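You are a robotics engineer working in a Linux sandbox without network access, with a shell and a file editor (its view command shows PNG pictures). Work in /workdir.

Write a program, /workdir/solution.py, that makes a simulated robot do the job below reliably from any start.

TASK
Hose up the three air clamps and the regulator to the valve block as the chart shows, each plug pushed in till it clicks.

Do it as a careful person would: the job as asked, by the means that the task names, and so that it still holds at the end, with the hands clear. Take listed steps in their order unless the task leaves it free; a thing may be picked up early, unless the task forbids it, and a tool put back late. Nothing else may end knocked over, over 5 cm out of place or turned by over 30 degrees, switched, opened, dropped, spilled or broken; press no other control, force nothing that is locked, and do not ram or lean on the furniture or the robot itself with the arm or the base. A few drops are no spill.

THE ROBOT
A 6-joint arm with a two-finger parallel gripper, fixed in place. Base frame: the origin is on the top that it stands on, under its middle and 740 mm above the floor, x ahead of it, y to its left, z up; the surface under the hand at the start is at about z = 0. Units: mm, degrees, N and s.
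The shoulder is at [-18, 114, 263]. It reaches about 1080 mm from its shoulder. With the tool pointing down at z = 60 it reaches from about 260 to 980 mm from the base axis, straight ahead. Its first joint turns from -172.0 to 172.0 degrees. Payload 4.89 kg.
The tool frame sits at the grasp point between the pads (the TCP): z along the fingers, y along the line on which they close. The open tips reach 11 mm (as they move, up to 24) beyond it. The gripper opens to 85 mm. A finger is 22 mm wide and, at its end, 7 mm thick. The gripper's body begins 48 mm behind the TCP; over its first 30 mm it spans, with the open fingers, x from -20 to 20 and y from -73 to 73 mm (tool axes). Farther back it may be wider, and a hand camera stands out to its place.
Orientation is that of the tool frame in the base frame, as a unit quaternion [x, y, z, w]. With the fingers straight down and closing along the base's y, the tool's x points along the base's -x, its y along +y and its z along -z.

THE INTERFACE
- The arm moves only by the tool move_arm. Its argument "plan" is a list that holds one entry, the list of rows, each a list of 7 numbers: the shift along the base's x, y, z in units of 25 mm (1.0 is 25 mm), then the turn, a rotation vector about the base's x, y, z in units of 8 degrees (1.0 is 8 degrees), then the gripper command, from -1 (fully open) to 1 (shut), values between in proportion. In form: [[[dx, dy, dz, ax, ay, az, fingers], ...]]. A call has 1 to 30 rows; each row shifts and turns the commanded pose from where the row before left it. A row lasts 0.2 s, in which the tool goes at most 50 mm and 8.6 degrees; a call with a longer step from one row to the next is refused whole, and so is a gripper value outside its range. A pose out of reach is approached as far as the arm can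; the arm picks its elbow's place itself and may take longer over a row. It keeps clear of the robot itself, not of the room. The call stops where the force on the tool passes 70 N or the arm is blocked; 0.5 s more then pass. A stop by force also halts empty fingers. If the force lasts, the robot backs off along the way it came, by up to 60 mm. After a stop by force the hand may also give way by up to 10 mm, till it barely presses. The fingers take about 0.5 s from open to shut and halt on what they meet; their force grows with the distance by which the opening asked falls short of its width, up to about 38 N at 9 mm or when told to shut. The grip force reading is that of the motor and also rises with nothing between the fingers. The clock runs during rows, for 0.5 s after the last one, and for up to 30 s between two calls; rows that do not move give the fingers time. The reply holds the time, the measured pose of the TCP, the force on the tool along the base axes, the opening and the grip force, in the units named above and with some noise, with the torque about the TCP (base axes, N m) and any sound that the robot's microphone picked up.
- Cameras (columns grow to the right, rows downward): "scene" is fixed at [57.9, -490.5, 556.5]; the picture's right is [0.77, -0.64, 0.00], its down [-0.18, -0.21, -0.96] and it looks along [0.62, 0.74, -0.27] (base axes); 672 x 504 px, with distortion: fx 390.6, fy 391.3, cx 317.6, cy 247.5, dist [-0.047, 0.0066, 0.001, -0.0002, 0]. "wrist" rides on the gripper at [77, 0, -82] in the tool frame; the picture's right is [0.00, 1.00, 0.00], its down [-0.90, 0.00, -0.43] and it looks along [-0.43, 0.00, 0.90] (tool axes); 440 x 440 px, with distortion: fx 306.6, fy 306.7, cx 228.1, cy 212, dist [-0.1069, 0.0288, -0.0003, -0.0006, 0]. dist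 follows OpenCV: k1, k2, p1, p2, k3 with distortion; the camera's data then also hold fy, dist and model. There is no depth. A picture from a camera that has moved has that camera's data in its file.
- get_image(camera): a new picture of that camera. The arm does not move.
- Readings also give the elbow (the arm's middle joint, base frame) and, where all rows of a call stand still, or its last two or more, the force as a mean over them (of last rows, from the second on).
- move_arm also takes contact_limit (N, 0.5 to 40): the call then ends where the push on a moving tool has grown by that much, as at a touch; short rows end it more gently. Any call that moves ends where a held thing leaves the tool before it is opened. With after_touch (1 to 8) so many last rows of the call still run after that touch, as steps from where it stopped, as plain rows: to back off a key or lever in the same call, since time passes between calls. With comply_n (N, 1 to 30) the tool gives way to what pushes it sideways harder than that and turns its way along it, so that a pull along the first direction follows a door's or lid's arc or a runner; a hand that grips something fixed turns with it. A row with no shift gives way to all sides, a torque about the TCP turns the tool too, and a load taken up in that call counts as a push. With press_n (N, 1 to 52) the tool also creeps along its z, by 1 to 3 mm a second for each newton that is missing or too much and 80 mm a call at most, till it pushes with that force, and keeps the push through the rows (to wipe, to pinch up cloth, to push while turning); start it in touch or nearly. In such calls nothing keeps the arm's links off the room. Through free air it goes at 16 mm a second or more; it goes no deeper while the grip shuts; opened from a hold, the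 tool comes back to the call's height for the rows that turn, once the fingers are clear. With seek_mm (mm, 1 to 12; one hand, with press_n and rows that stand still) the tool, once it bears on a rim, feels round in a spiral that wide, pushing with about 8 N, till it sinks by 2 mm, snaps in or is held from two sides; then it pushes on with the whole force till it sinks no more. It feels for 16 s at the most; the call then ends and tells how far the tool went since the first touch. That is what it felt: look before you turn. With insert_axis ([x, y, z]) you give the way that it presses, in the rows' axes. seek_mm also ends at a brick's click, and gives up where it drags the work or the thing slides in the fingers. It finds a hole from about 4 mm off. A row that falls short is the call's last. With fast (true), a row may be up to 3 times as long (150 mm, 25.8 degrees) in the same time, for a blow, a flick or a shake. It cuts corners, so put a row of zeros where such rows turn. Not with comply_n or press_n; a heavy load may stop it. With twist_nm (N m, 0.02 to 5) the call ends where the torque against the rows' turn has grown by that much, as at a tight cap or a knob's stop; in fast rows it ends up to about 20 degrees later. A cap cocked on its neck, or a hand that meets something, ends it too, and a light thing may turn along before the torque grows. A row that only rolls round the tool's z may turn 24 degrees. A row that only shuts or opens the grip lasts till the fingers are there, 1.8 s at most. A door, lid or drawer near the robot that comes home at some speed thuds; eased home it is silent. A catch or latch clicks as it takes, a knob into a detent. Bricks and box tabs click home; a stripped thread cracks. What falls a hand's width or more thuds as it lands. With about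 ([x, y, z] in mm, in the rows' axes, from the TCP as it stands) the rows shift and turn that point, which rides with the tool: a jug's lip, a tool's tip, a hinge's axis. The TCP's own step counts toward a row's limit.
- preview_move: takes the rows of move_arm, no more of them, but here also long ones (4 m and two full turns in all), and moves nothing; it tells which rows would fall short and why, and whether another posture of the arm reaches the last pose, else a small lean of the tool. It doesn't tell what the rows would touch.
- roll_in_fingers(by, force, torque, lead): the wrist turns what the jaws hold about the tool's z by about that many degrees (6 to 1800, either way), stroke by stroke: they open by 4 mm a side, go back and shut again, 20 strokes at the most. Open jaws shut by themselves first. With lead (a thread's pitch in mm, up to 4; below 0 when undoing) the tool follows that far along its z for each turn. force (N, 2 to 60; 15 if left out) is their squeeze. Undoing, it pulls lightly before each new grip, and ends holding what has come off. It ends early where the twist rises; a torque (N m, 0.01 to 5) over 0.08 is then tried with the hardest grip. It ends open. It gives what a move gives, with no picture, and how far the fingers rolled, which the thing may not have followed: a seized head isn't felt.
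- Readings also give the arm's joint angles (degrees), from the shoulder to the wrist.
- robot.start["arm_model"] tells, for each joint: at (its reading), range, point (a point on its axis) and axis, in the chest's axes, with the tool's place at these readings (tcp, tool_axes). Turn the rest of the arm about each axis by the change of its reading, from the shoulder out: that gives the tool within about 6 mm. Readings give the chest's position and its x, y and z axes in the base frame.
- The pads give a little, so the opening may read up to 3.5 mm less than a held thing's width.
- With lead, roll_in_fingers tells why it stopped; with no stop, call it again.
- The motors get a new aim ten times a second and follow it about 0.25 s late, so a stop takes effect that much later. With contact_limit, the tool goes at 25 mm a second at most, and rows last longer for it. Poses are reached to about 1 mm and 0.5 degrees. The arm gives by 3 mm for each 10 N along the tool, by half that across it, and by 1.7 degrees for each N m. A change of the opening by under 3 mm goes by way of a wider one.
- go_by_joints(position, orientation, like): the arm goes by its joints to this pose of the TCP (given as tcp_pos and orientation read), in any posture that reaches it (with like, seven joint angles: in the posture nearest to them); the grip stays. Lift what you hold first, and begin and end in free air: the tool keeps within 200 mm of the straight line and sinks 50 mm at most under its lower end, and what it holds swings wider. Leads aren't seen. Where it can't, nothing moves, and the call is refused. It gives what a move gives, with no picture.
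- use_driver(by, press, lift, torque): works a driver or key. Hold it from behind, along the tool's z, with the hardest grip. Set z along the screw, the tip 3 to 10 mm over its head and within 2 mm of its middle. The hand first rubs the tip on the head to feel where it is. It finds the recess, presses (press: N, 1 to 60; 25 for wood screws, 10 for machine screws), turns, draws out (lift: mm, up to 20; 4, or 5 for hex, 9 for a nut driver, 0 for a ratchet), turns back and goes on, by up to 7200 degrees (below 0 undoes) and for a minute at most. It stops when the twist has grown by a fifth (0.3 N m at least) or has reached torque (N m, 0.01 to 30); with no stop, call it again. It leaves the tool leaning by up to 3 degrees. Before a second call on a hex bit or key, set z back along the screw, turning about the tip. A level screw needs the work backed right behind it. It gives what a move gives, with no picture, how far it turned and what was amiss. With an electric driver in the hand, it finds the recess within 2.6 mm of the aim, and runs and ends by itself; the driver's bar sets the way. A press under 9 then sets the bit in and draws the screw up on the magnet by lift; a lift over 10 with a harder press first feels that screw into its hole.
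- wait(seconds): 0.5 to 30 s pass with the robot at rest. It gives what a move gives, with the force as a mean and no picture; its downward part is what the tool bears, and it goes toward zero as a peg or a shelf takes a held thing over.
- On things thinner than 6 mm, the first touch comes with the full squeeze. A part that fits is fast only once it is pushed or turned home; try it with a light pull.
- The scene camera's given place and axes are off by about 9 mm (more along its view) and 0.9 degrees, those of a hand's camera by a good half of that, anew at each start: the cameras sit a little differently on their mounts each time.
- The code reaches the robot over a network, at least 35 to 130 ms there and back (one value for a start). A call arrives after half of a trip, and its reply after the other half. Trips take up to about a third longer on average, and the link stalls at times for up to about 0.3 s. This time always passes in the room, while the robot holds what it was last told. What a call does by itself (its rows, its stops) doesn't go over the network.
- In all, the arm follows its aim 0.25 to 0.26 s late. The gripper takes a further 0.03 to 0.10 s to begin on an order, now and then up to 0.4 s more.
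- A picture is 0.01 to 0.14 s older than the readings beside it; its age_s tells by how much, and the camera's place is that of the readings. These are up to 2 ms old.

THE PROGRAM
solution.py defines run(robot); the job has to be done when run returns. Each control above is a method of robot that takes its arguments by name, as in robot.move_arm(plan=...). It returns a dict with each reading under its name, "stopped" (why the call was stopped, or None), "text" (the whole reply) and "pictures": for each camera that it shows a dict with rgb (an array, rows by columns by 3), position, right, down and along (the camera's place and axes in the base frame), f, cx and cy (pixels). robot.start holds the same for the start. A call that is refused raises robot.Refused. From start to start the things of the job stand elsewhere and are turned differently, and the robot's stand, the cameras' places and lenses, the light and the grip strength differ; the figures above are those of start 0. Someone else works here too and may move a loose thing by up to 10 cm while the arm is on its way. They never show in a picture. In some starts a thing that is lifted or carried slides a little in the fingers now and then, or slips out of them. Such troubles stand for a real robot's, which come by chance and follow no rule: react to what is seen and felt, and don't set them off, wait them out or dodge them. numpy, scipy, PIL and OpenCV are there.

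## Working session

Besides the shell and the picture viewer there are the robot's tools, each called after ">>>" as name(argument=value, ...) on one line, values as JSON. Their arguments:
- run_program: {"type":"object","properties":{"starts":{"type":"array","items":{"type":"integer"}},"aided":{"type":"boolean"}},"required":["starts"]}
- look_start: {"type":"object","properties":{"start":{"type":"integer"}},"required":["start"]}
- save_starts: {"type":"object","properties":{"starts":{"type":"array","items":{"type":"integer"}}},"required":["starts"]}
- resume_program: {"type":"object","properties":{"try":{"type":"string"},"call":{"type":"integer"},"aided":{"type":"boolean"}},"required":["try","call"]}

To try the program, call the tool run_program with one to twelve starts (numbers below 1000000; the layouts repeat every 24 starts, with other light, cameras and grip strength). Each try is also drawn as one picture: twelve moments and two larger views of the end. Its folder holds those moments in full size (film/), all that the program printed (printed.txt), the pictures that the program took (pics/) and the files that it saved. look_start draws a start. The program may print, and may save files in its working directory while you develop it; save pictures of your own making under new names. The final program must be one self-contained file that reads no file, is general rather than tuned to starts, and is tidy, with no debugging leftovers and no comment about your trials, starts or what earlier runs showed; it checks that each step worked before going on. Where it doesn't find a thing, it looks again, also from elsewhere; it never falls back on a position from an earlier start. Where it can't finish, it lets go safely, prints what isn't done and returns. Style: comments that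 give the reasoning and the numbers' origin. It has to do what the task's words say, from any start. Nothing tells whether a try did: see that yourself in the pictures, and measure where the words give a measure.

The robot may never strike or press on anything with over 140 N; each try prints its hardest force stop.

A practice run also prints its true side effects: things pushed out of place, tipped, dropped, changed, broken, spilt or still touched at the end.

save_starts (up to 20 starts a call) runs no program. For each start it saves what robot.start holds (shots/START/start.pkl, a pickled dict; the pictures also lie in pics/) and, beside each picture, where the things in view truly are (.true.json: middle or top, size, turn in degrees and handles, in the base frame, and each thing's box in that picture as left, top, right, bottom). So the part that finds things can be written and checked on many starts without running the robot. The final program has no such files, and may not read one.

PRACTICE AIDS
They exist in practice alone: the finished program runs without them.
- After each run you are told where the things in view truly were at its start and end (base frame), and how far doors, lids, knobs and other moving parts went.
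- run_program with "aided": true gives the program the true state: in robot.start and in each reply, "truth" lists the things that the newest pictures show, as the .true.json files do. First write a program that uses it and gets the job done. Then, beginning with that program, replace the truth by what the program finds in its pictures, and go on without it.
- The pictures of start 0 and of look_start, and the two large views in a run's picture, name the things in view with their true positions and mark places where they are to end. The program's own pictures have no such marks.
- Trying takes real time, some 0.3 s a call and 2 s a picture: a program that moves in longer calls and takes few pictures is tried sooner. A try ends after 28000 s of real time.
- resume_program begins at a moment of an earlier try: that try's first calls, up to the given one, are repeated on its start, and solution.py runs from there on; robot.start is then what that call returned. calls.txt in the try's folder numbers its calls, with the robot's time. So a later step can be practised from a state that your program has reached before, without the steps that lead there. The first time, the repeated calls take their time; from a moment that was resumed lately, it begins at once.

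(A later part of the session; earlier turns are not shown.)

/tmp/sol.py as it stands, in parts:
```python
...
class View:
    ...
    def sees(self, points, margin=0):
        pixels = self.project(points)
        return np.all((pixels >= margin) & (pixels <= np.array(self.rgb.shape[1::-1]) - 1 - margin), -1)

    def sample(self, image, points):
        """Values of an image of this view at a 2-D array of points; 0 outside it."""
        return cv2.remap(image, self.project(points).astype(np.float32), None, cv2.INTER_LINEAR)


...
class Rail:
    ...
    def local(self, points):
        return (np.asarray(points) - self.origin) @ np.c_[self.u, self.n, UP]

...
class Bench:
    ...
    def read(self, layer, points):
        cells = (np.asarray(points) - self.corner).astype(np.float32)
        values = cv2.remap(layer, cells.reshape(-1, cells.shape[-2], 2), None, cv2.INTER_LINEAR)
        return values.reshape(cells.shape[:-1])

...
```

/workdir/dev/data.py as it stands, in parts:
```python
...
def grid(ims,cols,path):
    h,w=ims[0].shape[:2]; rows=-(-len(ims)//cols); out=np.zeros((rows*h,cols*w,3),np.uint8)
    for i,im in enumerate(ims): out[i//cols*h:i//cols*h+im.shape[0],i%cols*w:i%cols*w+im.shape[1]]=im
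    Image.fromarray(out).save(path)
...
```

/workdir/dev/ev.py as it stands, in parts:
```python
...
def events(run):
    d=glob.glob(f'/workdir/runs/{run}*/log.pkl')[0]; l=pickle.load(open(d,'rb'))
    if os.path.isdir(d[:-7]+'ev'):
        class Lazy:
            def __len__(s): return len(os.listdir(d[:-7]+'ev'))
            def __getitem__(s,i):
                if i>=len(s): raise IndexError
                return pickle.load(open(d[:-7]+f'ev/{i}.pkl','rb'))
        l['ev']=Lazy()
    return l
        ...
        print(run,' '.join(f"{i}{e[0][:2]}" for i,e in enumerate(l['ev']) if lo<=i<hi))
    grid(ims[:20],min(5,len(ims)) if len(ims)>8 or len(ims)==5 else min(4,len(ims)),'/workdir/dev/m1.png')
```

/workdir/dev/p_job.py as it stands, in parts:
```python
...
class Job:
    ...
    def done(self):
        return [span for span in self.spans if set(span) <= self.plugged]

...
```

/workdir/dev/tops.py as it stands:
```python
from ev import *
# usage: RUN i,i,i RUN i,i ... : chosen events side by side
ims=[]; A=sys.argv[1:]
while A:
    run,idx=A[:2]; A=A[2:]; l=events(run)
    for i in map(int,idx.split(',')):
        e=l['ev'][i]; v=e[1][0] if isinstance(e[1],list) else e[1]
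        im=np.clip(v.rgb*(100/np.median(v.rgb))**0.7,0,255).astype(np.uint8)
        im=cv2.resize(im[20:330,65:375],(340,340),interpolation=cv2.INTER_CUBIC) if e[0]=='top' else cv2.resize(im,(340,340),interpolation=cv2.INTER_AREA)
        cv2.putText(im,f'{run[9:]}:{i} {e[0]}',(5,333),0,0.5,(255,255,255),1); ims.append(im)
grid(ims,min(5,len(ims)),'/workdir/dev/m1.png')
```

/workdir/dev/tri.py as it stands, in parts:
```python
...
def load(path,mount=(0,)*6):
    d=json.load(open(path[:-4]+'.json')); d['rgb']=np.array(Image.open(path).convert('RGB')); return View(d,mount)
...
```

```bash
cd /workdir; ls shots | tr '\n' ' '; ls runs | sed 's/_start/:/' | tr '\n' ' '; python3 - <<'E'
import json,glob
f=sorted(glob.glob('/workdir/shots/12/**/*.true.json',recursive=True))[0]
d=json.load(open(f)); print(f); print(str(d)[:2500])
E
```

```text
0 1 10 11 12 13 14 15 16 17 18 19 2 20 21 22 23 28 3 5 6 7 8 9 010:6 011:0 011:1 011:17 011:22 011:28 011:3 012:24 012:25 012:26 012:27 012:28 012:29 012:30 012:31 012:32 012:33 012:34 012:35 013:36 013:37 013:38 013:39 013:40 013:41 013:42 013:43 013:44 013:45 013:46 013:47 014:29 014:30 015:29 015:30 016:29 016:30 016:33 016:34 017:33 018:30 019:48 019:50 019:51 019:53 019:54 019:57 019:59 019:63 019:64 019:65 019:66 019:71 020:72 020:74 020:83 020:84 020:88 020:89 020:90 020:94 021:100 021:107 021:108 021:110 021:113 021:115 021:117 021:118 021:119 021:96 021:99 022:107 023:108 024:120 024:123 024:124 024:131 024:132 024:134 024:135 024:137 024:139 024:141 024:142 024:143 025:145 025:146 025:149 025:150 025:151 025:152 025:154 025:156 025:157 025:158 025:161 025:164 026:149 026:157 027:168 027:170 027:171 027:172 027:176 027:179 027:180 027:182 027:185 027:187 027:190 027:191 /workdir/shots/12/pics/000_scene.true.json
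{'time_s': 0.0, 'things': [{'name': 'red air hose', 'centre': [370.0, 103.0, 4.0], 'corners': [[459.0, 84.0, 3.0], [283.0, 165.0, 8.0], [265.0, 122.0, 8.0], [444.0, 54.0, 3.0]], 'top_z': 8.0, 'box': [225, 353, 297, 379]}, {'name': 'red hose plug', 'centre': [243.0, 131.0, 8.0], 'size': [17.0, 15.0, 50.0], 'yaw': 67.0, 'tilt': 90, 'foot_top_z': [0.0, 15.0], 'box': [209, 362, 226, 369]}, {'name': 'red hose plug', 'centre': [262.0, 174.0, 8.0], 'size': [17.0, 15.0, 50.0], 'yaw': 67.0, 'tilt': 90, 'foot_top_z': [0.0, 15.0], 'box': [217, 349, 234, 356]}, {'name': 'blue air hose', 'centre': [382.0, 285.0, 6.0], 'corners': [[468.0, 283.0, 4.0], [463.0, 319.0, 3.0], [282.0, 279.0, 8.0], [284.0, 251.0, 7.0]], 'top_z': 11.0, 'box': [233, 310, 291, 334]}, {'name': 'blue hose plug', 'centre': [264.0, 241.0, 9.0], 'size': [17.0, 15.0, 50.0], 'yaw': -64.0, 'tilt': 96, 'foot_top_z': [-1.0, 20.0], 'box': [219, 331, 234, 340]}, {'name': 'blue hose plug', 'centre': [259.0, 280.0, 8.0], 'size': [17.0, 15.0, 50.0], 'yaw': -94.0, 'tilt': 90, 'foot_top_z': [0.0, 15.0], 'box': [217, 325, 233, 330]}, {'name': 'yellow air hose', 'centre': [366.0, 350.0, 6.0], 'corners': [[455.0, 360.0, 8.0], [262.0, 382.0, 8.0], [262.0, 340.0, 8.0], [453.0, 328.0, 10.0]], 'top_z': 10.0, 'box': [228, 302, 285, 317]}, {'name': 'yellow hose plug', 'centre': [239.0, 342.0, 8.0], 'size': [17.0, 15.0, 50.0], 'yaw': 83.0, 'tilt': 90, 'foot_top_z': [0.0, 15.0], 'box': [212, 313, 228, 318]}, {'name': 'yellow hose plug', 'centre': [240.0, 384.0, 8.0], 'size': [17.0, 15.0, 50.0], 'yaw': 84.0, 'tilt': 90, 'foot_top_z': [0.0, 15.0], 'box': [213, 305, 228, 310]}, {'name': 'blue air hose', 'centre': [337.0, 444.0, 4.0], 'corners': [[419.0, 419.0, 3.0], [260.0, 517.0, 8.0], [236.0, 477.0, 8.0], [405.0, 384.0, 3.0]], 'top_z': 8.0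, 'box': [221, 284, 273, 304]}, {'name': 'blue hose plug', 'centre': [216.0, 489.0, 8.0], 'size': [17.0, 15.0, 50.0], 'yaw': 59.0, 'tilt': 90, 'foot_top_z': [0.0, 15.0], 'box': [210, 288, 222, 293]}, {'name': 'blue hose plug', 'centre': [241.0, 529.0, 8.0], 'size': [17.0, 15.0, 50.0], 'yaw': 59.0, 'tilt': 90, 'foot_top_z': [0.0, 15.0], 'box': [217, 282, 229, 287]}, {'name': 'yellow air hose', 'centre': [360.0, 690.0, 13.0], 'corners': [[437.0, 734.0, 7.0], [418.0, 756.0, 19.0], [273.0, 635.0, 9.0], [291.0, 615.0, 10.0]], 'top_z': 22.0, 'box': [232, 248, 270, 270]}, {'name': 'yellow hose plug', 'centre': [277.0, 596.0, 9.0], 'size': [17.0, 15.0, 50.0], 'yaw': -35.0, 'tilt': 87, 'foot_top_z'
```

```bash
cd /workdir/dev; cat > t_layouts.py <<'E'
from ev import *
import re
runs={}
for d in sorted(glob.glob('/workdir/runs/02[1-9]*')+glob.glob('/workdir/runs/020*')+glob.glob('/workdir/runs/019*')):
    if os.path.exists(d+'/log.pkl'): runs[int(d.split('start')[1].split('_')[0])%24]=os.path.basename(d)
ims=[]
for L in map(int,sys.argv[1].split(',')):
    l=events(runs[L]); rail=l['rail']
    U,N=np.meshgrid(np.arange(-290,520,1.35),np.arange(10,-340,-1.35))
    P=rail.at(U,N,6); out=np.zeros(U.shape+(3,),np.uint8); best=np.full(U.shape,1e9); seen=[]
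    for i in range(min(12,len(l['ev']))):
        e=l['ev'][i]
        if e[0]!='top': continue
        if e[2]: break
        v=e[1][0]; u=rail.local(v.at)[0]
        if any(abs(u-s)<120 for s in seen): continue
        seen.append(u); im=np.clip(v.rgb*(100/np.median(v.rgb))**0.7,0,255).astype(np.uint8)
        d=np.where(v.sees(P,2),abs(U-u)+100*len(seen),1e9); s=v.sample(im,P); out[d<best]=s[d<best]; best=np.minimum(best,d)
    cv2.putText(out,f'L{L} {runs[L]}',(5,15),0,0.5,(255,255,255),1); ims.append(out)
grid(ims,3,'/workdir/dev/m1.png')
E
python3 t_layouts.py 0,1,2,3,4,5,6,7,8,9,10,11,12,13,14,15,16,17,18,19,20,21,22,23
```

```text
(no output)
```

View /workdir/dev/m1.png

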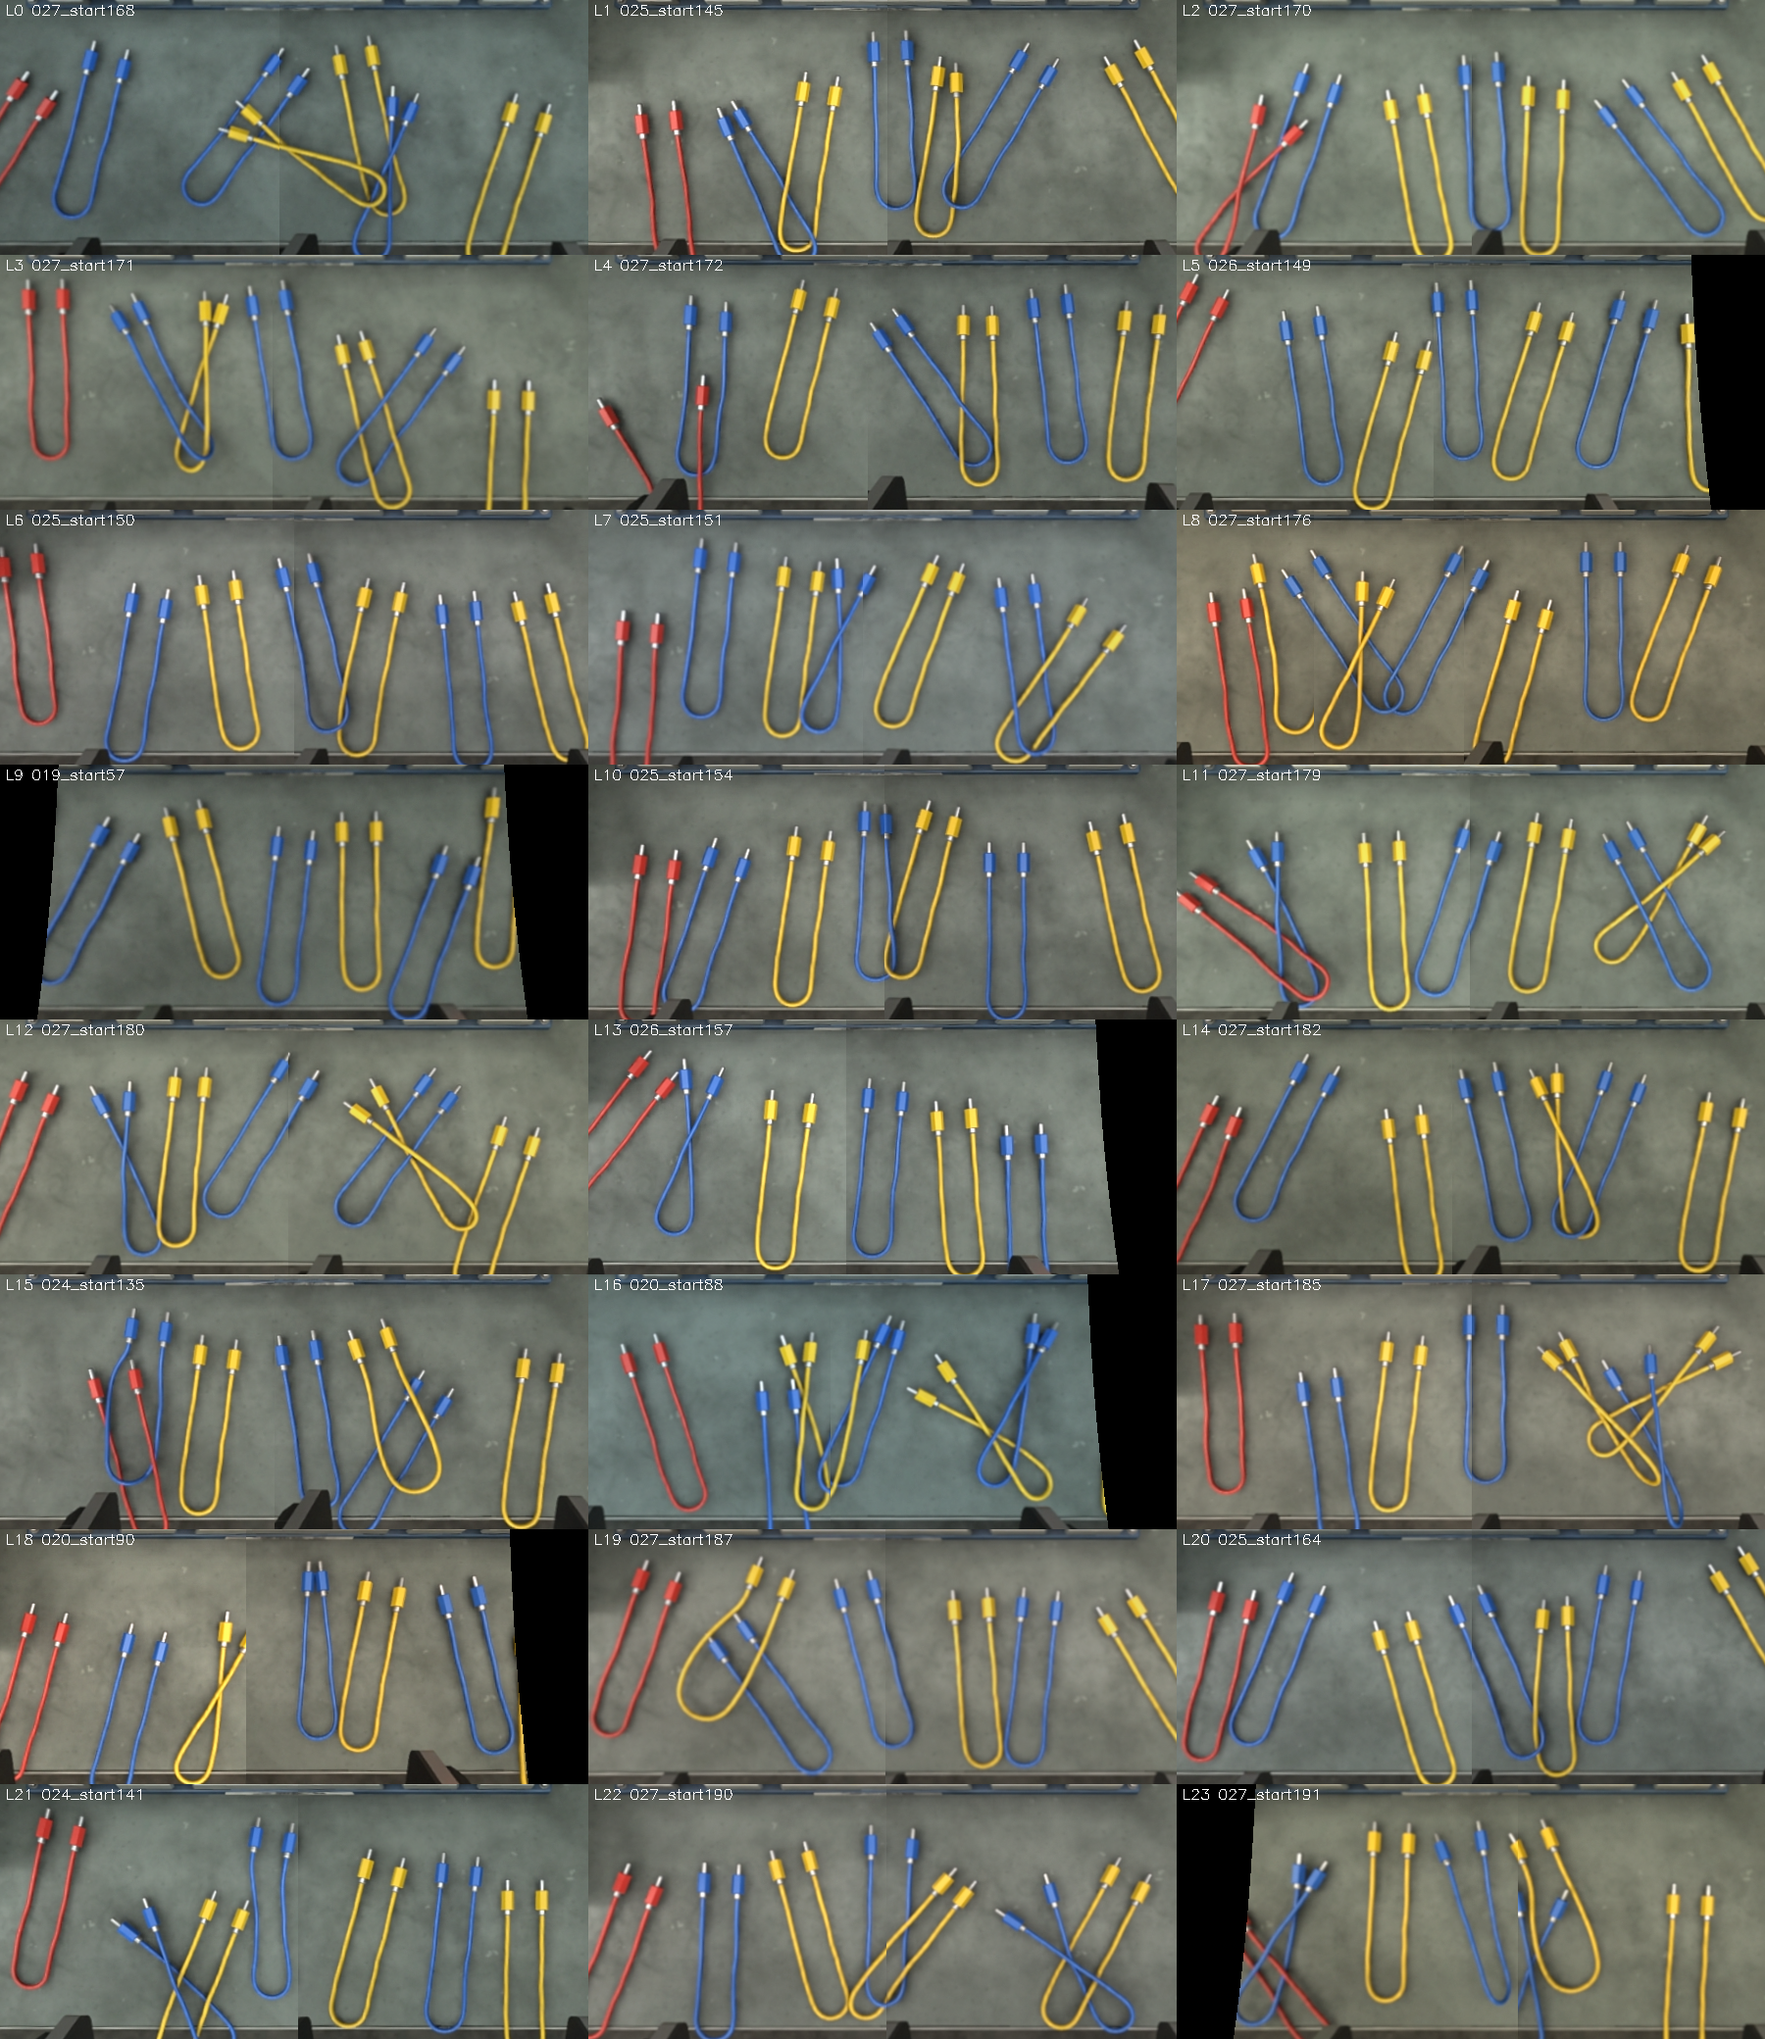

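```bash
cd /workdir/dev; cp -r . /tmp/dev_027 2>/dev/null; for f in p_*.py; do cp $f bak/${f%.py}_027.py; done; cat p_kin.py; cat t_why.py; cat wrapper.py; cat x_af.py; sed -n 1,232p p_see.py
```

```text
from p_base import *  #DEV


class Kinematics:
    """The arm's joints for a tool pose, to tell in advance how far it has to stretch."""

    def __init__(self, start):
        model = start["arm_model"]
        self.real = [i for i, axis in enumerate(model["axis"]) if np.any(axis)]
        self.rest, self.range, self.points, self.axes = (
            np.array(model[key], float)[self.real] for key in ("at", "range", "point", "axis"))
        chest = np.array(start["chest position"], float)
        self.points += chest
        self.tcp, self.tool = model["tcp"] + chest, np.array(model["tool_axes"], float).T

    def chain(self, joints):
        """Points on the joints' axes, the axes, and the tool's place and axes."""
        turn, shift, points, axes = np.eye(3), np.zeros(3), [], []
        for point, axis, angle in zip(self.points, self.axes, np.radians(joints - self.rest)):
            points.append(turn @ point + shift)
            axes.append(turn @ axis)
            step = cv2.Rodrigues(axes[-1] * angle)[0]
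            turn, shift = step @ turn, step @ (shift - points[-1]) + points[-1]
        return np.array(points), np.array(axes), turn @ self.tcp + shift, turn @ self.tool

    def solve(self, pose, joints):
        """Joints for the pose in the posture of the given ones, or None (damped Newton steps)."""
        wanted = pose[1].as_matrix()
        for _ in range(60):
            points, axes, tcp, tool = self.chain(joints)
            miss = np.r_[(pose[0] - tcp) / 300, cv2.Rodrigues(wanted @ tool.T)[0].ravel()]
            if np.linalg.norm(miss) < 1e-3:
                return joints
            jacobian = np.c_[np.cross(axes, tcp - points) / 300, axes].T
            step = np.degrees(jacobian.T @ np.linalg.solve(jacobian @ jacobian.T + 2e-3 * np.eye(6), miss))
            joints = np.clip(joints + step / max(1, abs(step).max() / 20), *self.range.T)
        return None
from ev import *
import types, resume, sys, collections
for run,i,ko,out in [('021_start99',46,[(4,10),(5,11),(8,12),(9,13)],-1),('021_start99',47,[(4,10),(5,11),(8,12),(9,13)],-1),('021_start107',32,[(4,10),(5,11)],1),('021_start107',33,[(4,10),(5,11)],1),('021_start108',66,[],1),('021_start108',67,[],1)]:
    l=events(run); robot=types.SimpleNamespace(start=dict(l['start'])); e=l['ev'][i]
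    job=resume.job_at(robot,run,plugged=e[4]); rail=job.rail; plug=e[3]; views=e[1]
    bench=Bench(rail,views,plug.height); print(run,i,plug)
    gs=list(handles(rail,bench,Bench(rail,views[:1],plug.height),plug))
    rs=sorted([(round(room(rail,job.plugged,g.pose(1),g.opening),1),round(room(rail,job.plugged,g.pose(SKIM),g.opening),1),str(g)) for g in gs])[::-1]
    print(len(gs),collections.Counter(g.part for g in gs)); print(*rs[:5],sep='\n')
    print('  ->',plan_grasp(job.arm,job.rail,job.plugged,e[1],e[3],[45,35,25],[],ko,out), plan_grasp(job.arm,job.rail,job.plugged,e[1],e[3],[45,35,25],[],[],out))
import sys, io, traceback, contextlib, importlib; sys.path.insert(0,'/workdir/dev')
import p_job, resume
def run(robot):
    name=open('/workdir/dev/current.txt').read().strip()
    with open('out.txt','w',buffering=1) as f, contextlib.redirect_stdout(f):
        try: importlib.import_module(name).run(resume.Counting(robot))
        except Exception: traceback.print_exc(file=f)
        p_job.save()
    print(open('out.txt').read().splitlines()[-1])
from p_job import *
def run(robot):
    job=Job(robot); job.set_up(); arm=job.arm; rail=job.rail
    go=arm.go
    def spy(*poses,**k):
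        if len(poses)==6 and k.get('contact_limit')==PULL_LIMIT:
            for p in poses:
                ok=go(p,**k); note('hand',arm.look('scene')); print('   at',job.corner().round(),arm.force().round(1),ok)
            return ok
        return go(*poses,**k)
    arm.go=spy
    for span in [(1,6),(4,10),(9,13)]:
        sv,hose=job.find_hose(span,0); job.lay_afresh(span,hose,sv); job.find_hose(span,0)
    span=(4,10); job.first_end(span,4); job.second_end(span)
    for port,by in [(4,3),(10,8)]:
        job.rise()
        above,at=(job.port_pose(port,45,job.port_roll(port,45),-15,lift) for lift in (40,0))
        arm.go((above[0]+60*UP,above[1]),above,opening=26,rest=1); arm.go(at,step=3,rest=1); arm.fingers(0,4)
        for k in range(by+2):
            arm.shift(-1*rail.n,step=1,rest=3); print('  pull',port,round((arm.pose()[0]-at[0])@rail.n,1),round(arm.force()@rail.n,1),arm.reply.get('heard'))
        arm.fingers(26)
    job.check(); job.leave(); job.report(); print(arm.sounds)
from p_setup import *  #DEV


def read_diagram(view, rail, strength):
    """Pairs of port indices that the chart's diagram joins in lines of at least this strength, or None.

    The diagram has the ports in the rail's order and gives each hose a level run of its own,
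    so the runs' ends, counted from the left, are the ports.
    """
    # The chart leans back by 25 degrees from an edge 200 mm behind the ports and 180 mm up.
    us, slope = np.arange(-190, 420), np.arange(330, 40, -1)[:, None]
    sheet = rail.at(us, 200 + slope * np.sin(np.radians(25)), 180 + slope * np.cos(np.radians(25)))
    ends = []
    for colour, tint in view.tints.items():
        inked = cv2.dilate((view.sample(tint, sheet) > strength).astype(np.uint8), np.ones((3, 1)))
        # Coloured fringes of the lettering are short, lines that cross cut gaps of up to 10 mm into
        # a run, and the legend's swatches are 25 mm long.
        for step, length in [(cv2.MORPH_OPEN, 11), (cv2.MORPH_CLOSE, 21), (cv2.MORPH_OPEN, 61)]:
            inked = cv2.morphologyEx(inked, step, np.ones((1, length)))
        for left, top, width, height, _ in cv2.connectedComponentsWithStats(inked)[2][1:]:
            if height < 16 and left > 0:
                ends += [(left, top, colour), (left + width, top, colour)]
    ends.sort()
    if [colour for _, _, colour in ends] != list(PORT_COLOUR):
        return None
    pairs = [(i, j) for j in range(len(ends)) for i in range(j) if ends[i][1:] == ends[j][1:]]
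    return sorted(pairs) if 2 * len(pairs) == len(PORTS) else None


def read_chart(arm, rail):
    """The pairs of ports that are to be joined. The whole diagram is in view from 180 mm back on."""
    for u, n, z, lean in [(110, -180, 470, 90), (110, -230, 480, 85), (90, -200, 440, 90), (110, -190, 420, 80),
                          (80, -240, 430, 85), (150, -200, 400, 100), (100, -170, 520, 80)]:
        pose = camera_pose(rail.at(u, n, z), rail.yaw, lean)
        if arm.reaches(pose):
            arm.go(pose, opening=85, rest=1)
            view = arm.look()
            for strength in (0.45, 0.6, 0.35, 0.75):
                pairs = read_diagram(view, rail, strength)
                if pairs:
                    return pairs
    raise GiveUp("the chart could not be read")


# A plug, measured along its axis from the middle of its hexagonal body (mm).
HEX_HALF_LENGTH, HEX_HALF_WIDTH, STEM_TIP, TUBE_START = 14.0, 8.5, 29.0, -21.0
AXIS_HEIGHT = 7.4  # of a plug that lies on a flat
TUBE_LENGTH, TUBE_RADIUS = 422.0, 4.0


def flat(degrees):
    """Unit vectors on the bench (u, n) for headings counted from n towards -u, as yaw counts."""
    return np.stack([-np.sin(np.radians(degrees)), np.cos(np.radians(degrees))], -1)


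def patch(along, across):
    return np.array([(a, b) for a in along for b in across], float)


def spread_out(places, angles, points):
    """Points given as (along, across) for things at these places and headings."""
    ahead, right = flat(np.asarray(angles))[..., None, :], flat(np.asarray(angles) - 90)[..., None, :]
    return np.asarray(places)[..., None, :] + points[:, :1] * ahead + points[:, 1:] * right


class Plug:
    def __init__(self, colour, place, angle, height=AXIS_HEIGHT, score=1.0):
        self.colour, self.place, self.angle = colour, np.array(place, float), wrap(angle)
        self.height, self.score = height, score

    def at(self, along, across=0.0):
        return self.place + along * flat(self.angle) + across * flat(self.angle - 90)

    def __repr__(self):  #DEV
        return f"{self.colour[0]}({self.place[0]:.0f},{self.place[1]:.0f},{self.angle:.0f}{'' if self.height == AXIS_HEIGHT else f',z{self.height:.0f}'}|{self.score:.2f})"  #DEV


class Bench:
    """Pictures laid flat at one height, one cell a millimetre, in (u, n).

    Of three pictures from different places the middle value is kept. That shows what lies at this
    height and drops the hoses that hang above it, since they shift from picture to picture.
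    """

    BODY = patch(np.linspace(-12, 12, 9), np.linspace(-6.5, 6.5, 5))
    ENDS = patch((-18, -17, 17, 18), np.linspace(-7, 7, 5))
    FLANKS = patch(np.linspace(-10, 10, 5), (-11.5, 11.5))
    TUBE = patch(np.linspace(-36, -24, 5), (-1, 1))
    STEM = patch(np.linspace(21, 33, 5), (-1, 1))

    def __init__(self, rail, views, height=AXIS_HEIGHT):
        self.view = views[0]  #DEV
        self.rail, self.height, self.eye = rail, height, rail.local(views[0].at)
        rim = rail.local(views[0].on_plane([(0, 0), (439, 0), (0, 439), (439, 439)], rail.at(0, 0, height)))[:, :2]
        self.corner = np.maximum(rim.min(0), (-480, -440)).round()
        far = np.maximum(np.minimum(rim.max(0), (700, 20)), self.corner + 50)
        us, ns = np.arange(self.corner[0], far[0]), np.arange(self.corner[1], far[1])
        maps = [view.project(rail.at(us, ns[:, None], height)).astype(np.float32) for view in views]
        layers = []
        for view, pixels in zip(views, maps):
            tint = {colour: cv2.remap(tint, pixels, None, cv2.INTER_LINEAR) for colour, tint in view.tints.items()}
            # The rail's base plate is blue too. Its lip stands 10 mm out and is far darker than a hose.
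            bright = cv2.remap(view.rgb.max(2), pixels, None, cv2.INTER_LINEAR)
            tint["blue"][(ns[:, None] > -14) & (bright < 1.15 * np.median(view.rgb.max(2)))] = 0
            layers.append([tint[colour] for colour in COLOURS])
        # Where blue meets yellow the blur leaves a grey seam, which is closed here.
        covered = [cv2.morphologyEx(np.max(layer, 0), cv2.MORPH_CLOSE, np.ones((5, 5))) for layer in layers]
        self.any, self.always = np.median(covered, 0), np.min(covered, 0)
        # What is covered in every picture may have any colour that shows there in one of them.
        self.tint = dict(zip(COLOURS, np.maximum(np.median(layers, 0), 0.8 * np.max(layers, 0) * self.always)))
        self.first = np.max(layers[0], 0)  # everything in the first picture, at whatever height
        self.lying = np.max(layers, 1).min(0)
        # The open fingers fill the lower corners, give or take the camera's seat.
        clear = np.ones(views[0].rgb.shape[:2], np.float32)
        clear[235:, :160] = clear[235:, 300:] = clear[390:] = 0
        self.seen = cv2.remap(clear, maps[0], None, cv2.INTER_LINEAR)

    def read(self, layer, points):
        cells = (np.asarray(points) - self.corner).astype(np.float32)
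        values = cv2.remap(layer, cells.reshape(-1, cells.shape[-2], 2), None, cv2.INTER_LINEAR)
        return values.reshape(cells.shape[:-1])

    def in_line(self, places, height, new_height):
        """Where the first picture's lines of sight through places at one height pass another."""
        return self.eye[:2] + (places - self.eye[:2]) * (self.eye[2] - new_height) / (self.eye[2] - height)

    def plug_scores(self, colour, places, angles):
        """How like a plug the picture is there: a filled body, cut off at both ends by bare metal,
        with tube behind it and none ahead. Where another hose hides the body it counts half."""
        own = self.tint[colour]

        def mean(layer, points):
            return self.read(layer, spread_out(places, angles, points)).mean(-1)

        return (0.5 * mean(own, self.BODY) + 0.5 * mean(self.any, self.BODY) - 0.5 * mean(own, self.ENDS)
                - 0.15 * mean(own, self.FLANKS) + 0.2 * (mean(own, self.TUBE) - mean(own, self.STEM) - 1))

    def refine(self, plug, steps=(2, 1, 0.5, 0.25)):
        offsets = np.array([(u, n, a) for u in (-1, 0, 1) for n in (-1, 0, 1) for a in (-3, 0, 3)], float)
        state = np.r_[plug.place, plug.angle]
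        for step in np.repeat(steps, 3):
            trials = state + step * offsets
            scores = self.plug_scores(plug.colour, trials[:, :2], trials[:, 2])
            state = trials[scores.argmax()]
        return Plug(plug.colour, state[:2], state[2], self.height, scores.max())

    def plugs(self, colour, near=None):
        """The plugs of this colour at this height, or only those round a given place. Half hidden
        ones score 0.7 or more, tubes that cross 0.65 at most."""
        thick = (cv2.blur(self.any, (13, 13)) > 0.7) & (cv2.blur(self.tint[colour], (13, 13)) > 0.5)
        places = np.argwhere(thick[::3, ::3])[:, ::-1] * 3 + self.corner
        places = places[(places[:, 1] < -18) & (near is None or np.linalg.norm(places - near, axis=1) < 16)]
        if not len(places):
            return []
        angles = np.arange(0, 360, 12.0)
        scores = np.array([self.plug_scores(colour, places, np.full(len(places), angle)) for angle in angles])
        found, best = [], scores.max(0)
        while best.max() > 0.45:
            k = best.argmax()
            plug = self.refine(Plug(colour, places[k], angles[scores[:, k].argmax()]))
            best[np.linalg.norm(places - places[k], axis=1) < 12] = 0
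            if plug.score > 0.68 and all(np.linalg.norm(plug.place - other.place) > 14 for other in found):
                found.append(plug)
        return found

    def sharpness(self, plug):
        """The share of the plug's outline that all pictures fill: near 1 only at its true height."""
        outline = patch(np.linspace(-13, 13, 9), np.linspace(-7.5, 7.5, 9))
        return self.read(self.always, spread_out(plug.place, plug.angle, outline)).mean()

    def follow(self, colour, start, angle, reach=TUBE_LENGTH / 2 + 50):
        """Ways from a tube's end to a little past its middle: for each 5 mm step of a beam search,
        the places, headings, costs and parents.

        Bare bench costs much, a stretch hidden by another hose or a finger little. The hoses keep
        their U, so a bend is dear in a leg and cheap in the middle. Its cost has a cap, since a
        loop that stands on edge looks like a hairpin.
        """
        own = cv2.blur(self.tint[colour], (3, 3))
        gain = 2 * own + (1 - own) * np.maximum(1.6 * self.any, 1.2 * (1 - self.seen))
        turns = np.array([-75, -45, -26, -15, -8, -3, 0, 3, 8, 15, 26, 45, 75.0])
        places = spread_out(start, angle, patch([0], (-4, -2, 0, 2, 4)))
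        angles, costs, steps = np.full(5, float(angle)), np.zeros(5), []
        for length in np.arange(5, reach, 5):
            bend = (turns / 16) ** 2 if length < TUBE_LENGTH / 2 - 45 else (turns / 40) ** 2
            new_angles = angles[:, None] + turns
            new_places = places[:, None] + 5 * flat(new_angles)
            new_costs = (costs[:, None] + np.minimum(bend, 2 + abs(turns) / 20) + 2 - self.read(gain, new_places)).ravel()
            new_angles, new_places = new_angles.ravel(), new_places.reshape(-1, 2)
            order = np.argsort(new_costs)[:3000]
            cells = np.c_[new_places[order] // 2.5, new_angles[order] % 360 // 12] @ [1e7, 1e3, 1]
            keep = order[np.sort(np.unique(cells, return_index=True)[1])][:600]
            places, angles, costs = new_places[keep], new_angles[keep], new_costs[keep]
            steps.append((places, angles, costs, keep // len(turns)))
        return steps


def way_to(steps, last, index):
    """Places, 5 mm apart, along the followed way that ends in this state."""
    way = []
    for places, _, _, parents in steps[last::-1]:
        way.insert(0, places[index])
        index = parents[index]
    return np.array(way)


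def join(one, other):
    """Cost and course of the best tube of the right length made of two followed halves."""
    middle = int(TUBE_LENGTH / 10)
    near = range(middle - 9, len(other))
    # With the root of its cost as a further coordinate, the nearest state is the cheapest to join.
    states = np.vstack([np.c_[other[k][0] / 3, -3 * flat(other[k][1]),
                              np.sqrt(other[k][2] + ((5 * (middle + k + 2) - TUBE_LENGTH) / 14) ** 2)] for k in near])
    origins = [(k, i) for k in near for i in range(len(other[k][0]))]
    places, angles, costs, _ = one[middle]
    gaps, partners = cKDTree(states).query(np.c_[places / 3, 3 * flat(angles), 0 * costs])
    best = np.argmin(costs + gaps ** 2)
    return costs[best] + gaps[best] ** 2, np.vstack([way_to(one, middle, best), way_to(other, *origins[partners[best]])[::-1]])


def cheapest_pairing(costs, left):
    """Total cost and pairs of the best pairing. An end may stay single (its mate is out of sight)
    at about the cost of a tube that is badly hidden."""
    if not left:
        return 0.0, []
    first, rest = left[0], left[1:]
    total, pairs = cheapest_pairing(costs, rest)
    options = [(total + 20, pairs)]
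    for mate in rest:
        total, pairs = cheapest_pairing(costs, [k for k in rest if k != mate])
        options.append((total + costs[first, mate], pairs + [(first, mate)]))
    return min(options)
```

```bash
cd /workdir/dev; python3 tops.py 027_start185 0,2,4,13,19,21,24,26,29,33 027_start180 0,9,15,17,25
```

```text
(no output)
```

View /workdir/dev/m1.png

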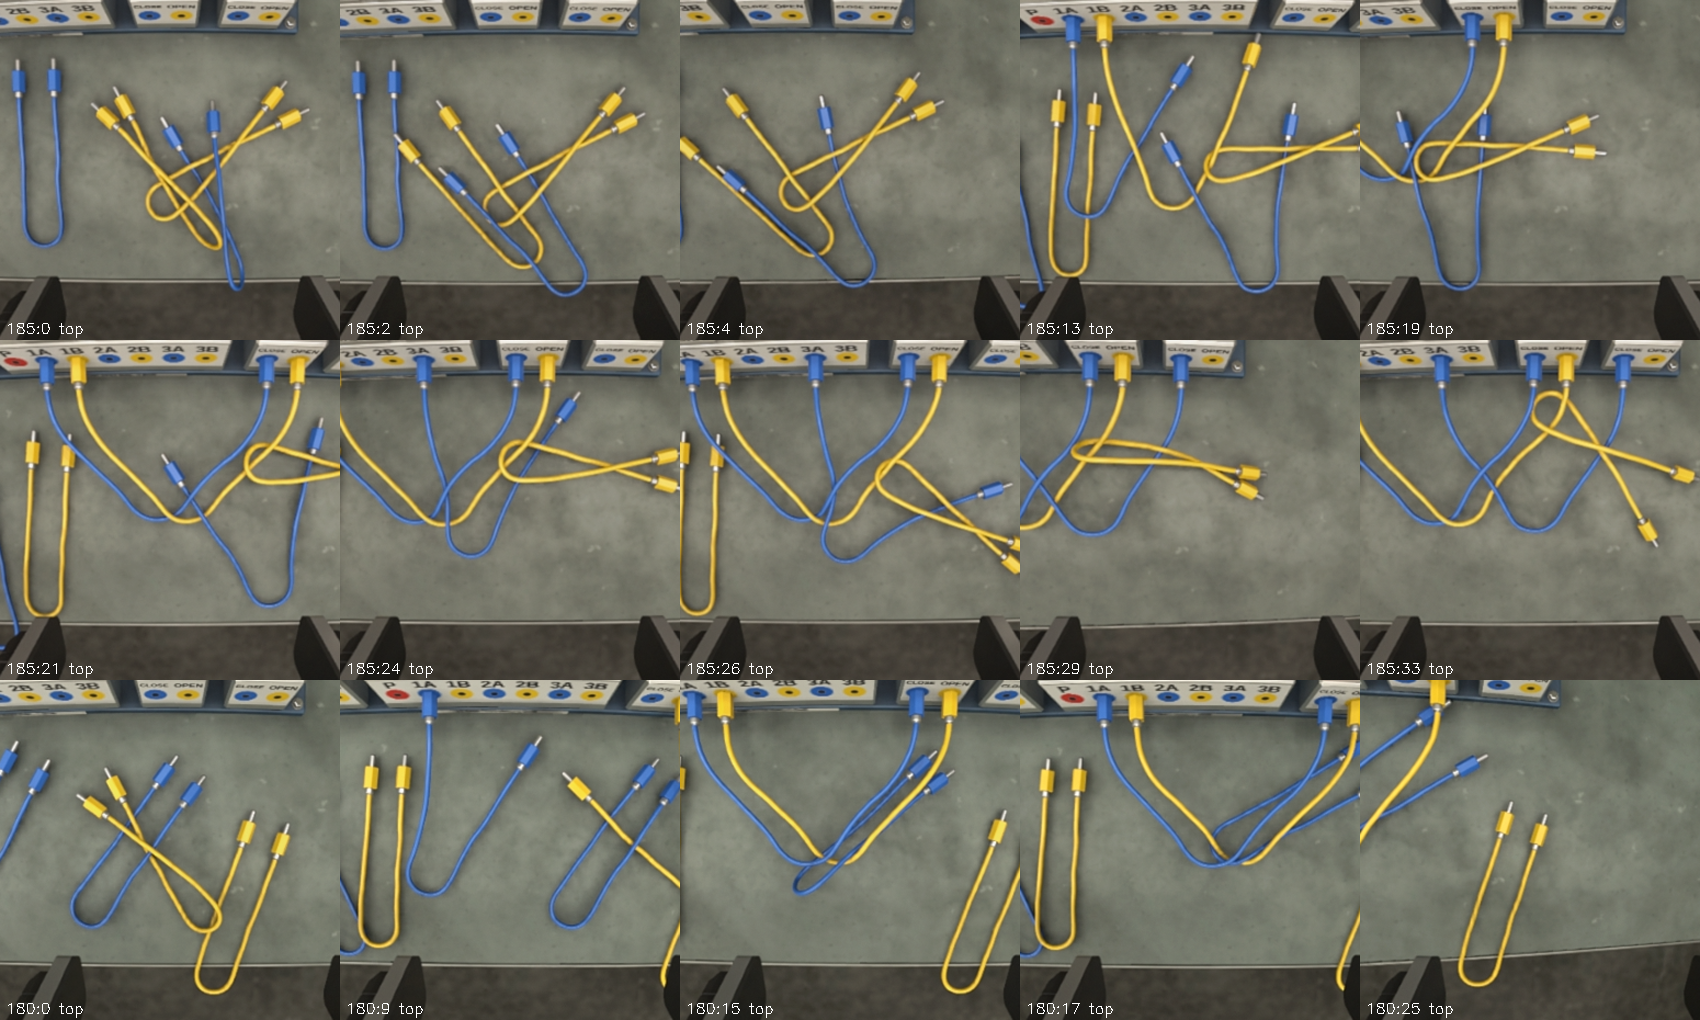

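```bash
cd /workdir/dev; cat > t_slant.py <<'E'
import re,glob,numpy as np
order=[('Wb',{'3A','WHITE CLOSE'},1),('Wy',{'3B','WHITE OPEN'},1),('Gy',{'2B','GREEN OPEN'},-1),('Gb',{'2A','GREEN CLOSE'},-1),('R',{'P','REGULATOR OUT'},-1)]
rows=[]
for f in sorted(glob.glob('/workdir/runs/02[1457]*/out.txt')):
    t=open(f).read(); blocks=re.split(r'\n(?=#)',t)[1:]; done=set(); first=None; n=0; st=int(f.split('start')[1].split('/')[0].split('_')[0])
    core={'1A','1B','ORANGE OPEN','ORANGE CLOSE'}; k=0
    for b in blocks:
        if core<=done and k<5:
            n+=1
            m=re.search(r'hose \[\w\((-?\d+),(-?\d+),(-?\d+).*?\), \w\((-?\d+),(-?\d+),(-?\d+).*?\)\](X?)',b)
            if m and first is None: first=[float(x) for x in m.groups()[:6]]+[m.group(7)]
        m=re.search(r'  ([A-Z0-9 ]+) r-?\d+ seen.* True$',b,re.M)
        if m: done.add(m.group(1))
        if k<5 and order[k][1]<=done or (k<5 and b is blocks[-1] and first):
            if first:
                a=(first[2]+first[5])/2; u=(first[0]+first[3])/2; nn=(first[1]+first[4])/2
                rows.append((-order[k][2]*a,order[k][0],st%24,st,round(u),round(nn),round(u+215*np.sin(np.radians(a))),round(nn-215*np.cos(np.radians(a))),first[6],n))
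            k+=1; first=None; n=0
rows.sort(reverse=True)
for r in rows:
    if r[0]>22 or r[-1]>4: print(*r)
print(len(rows),np.bincount([min(r[-1],9) for r in rows if r[0]<=22]))
E
python3 t_slant.py
```

```text
112.0 Wy 17 137 436 -226 236 -145 X 4
108.5 Wy 17 185 476 -133 272 -65 X 15
105.5 Wy 17 161 442 -206 235 -149 X 9
97.0 Wy 7 151 435 -183 222 -157  7
87.0 Gb 23 119 -166 -205 49 -216  1
85.0 R 23 143 -161 -200 53 -218  2
83.0 R 23 191 -171 -192 42 -219  2
79.0 Gb 8 176 -47 -120 164 -161  5
78.0 R 11 131 -139 -184 71 -229  2
76.5 R 11 179 -145 -184 64 -234  2
75.0 Wy 22 142 408 -136 200 -192  9
75.0 Gb 3 123 -120 -146 88 -202  4
74.5 Wy 22 190 409 -138 202 -195  43
72.0 Gy 0 168 70 -122 275 -189  5
70.0 Wb 23 191 313 -151 111 -225  2
69.5 Gy 0 96 -29 -94 172 -169  6
67.0 Gb 1 145 -84 -162 114 -247  2
65.0 Wy 11 131 460 -103 265 -194  3
64.0 Wy 11 179 461 -102 268 -196  5
63.0 Wb 14 158 310 -89 118 -187  4
62.0 Wb 23 143 317 -132 127 -233  3
62.0 Wb 14 182 311 -89 121 -190  5
61.0 Wb 14 110 289 -120 101 -224  7
60.0 R 15 135 -84 -145 102 -253  4
58.0 Wb 0 168 314 -130 132 -243  2
52.5 Gb 8 152 -4 -48 167 -178  7
50.5 Wb 1 145 324 -94 158 -230  3
50.0 Wb 12 132 302 -86 138 -225  31
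49.5 Wb 12 156 307 -82 144 -221  10
49.0 Wb 12 180 307 -81 145 -222  9
45.0 Gy 0 120 101 -135 253 -287  3
41.5 R 2 170 -89 -107 53 -268 X 11
40.0 Wb 12 108 230 -114 91 -279  34
36.5 R 2 146 -104 -102 24 -275 X 8
35.5 Gb 19 187 -92 -143 33 -318  2
34.5 Gb 19 139 -92 -142 30 -320  2
34.0 Gy 19 115 -92 -142 28 -321  3
34.0 Gb 3 171 -84 -185 36 -363 X 2
33.5 Wb 0 120 296 -145 178 -324  3
32.5 Gb 21 141 -92 -178 24 -359 X 4
27.5 R 4 124 -131 -162 -32 -352  3
27.0 R 4 172 -127 -161 -29 -353  3
25.5 Wy 4 100 34 -121 -59 -315  1
20.0 Wy 12 180 433 -133 359 -335  11
15.5 Wb 0 96 282 -150 224 -357  5
14.5 Gy 17 185 315 -186 369 -394 X 70
8.5 Wb 17 137 240 -123 208 -336  5
7.5 Wb 3 99 340 -136 312 -349 X 5
7.0 Wb 17 161 242 -118 215 -332  6
6.5 Wb 19 115 330 -100 306 -313  9
6.5 Wb 17 113 252 -104 227 -318  8
0.5 Wb 10 154 308 -118 306 -332  5
-3.5 Gy 23 119 6 -70 -8 -285  7
-4.5 Gy 8 152 -80 -82 -97 -296  6
-7.0 Gy 17 137 22 -98 -5 -312  19
-7.5 Wb 4 100 346 -60 374 -273  5
-11.5 Wb 23 119 313 -112 356 -322  7
-16.5 Wb 22 118 354 -106 415 -312  24
-20.0 Gy 3 99 16 -112 -58 -315  18
-22.0 Gy 21 117 18 -168 -63 -368  5
-27.0 Gy 3 171 22 -112 -76 -303  5
-29.5 Wb 11 107 327 -100 433 -287  27
-31.0 Wy 20 164 477 -50 588 -234  5
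191 [ 0  4 95 22  7  8  2  2  1  7]
```

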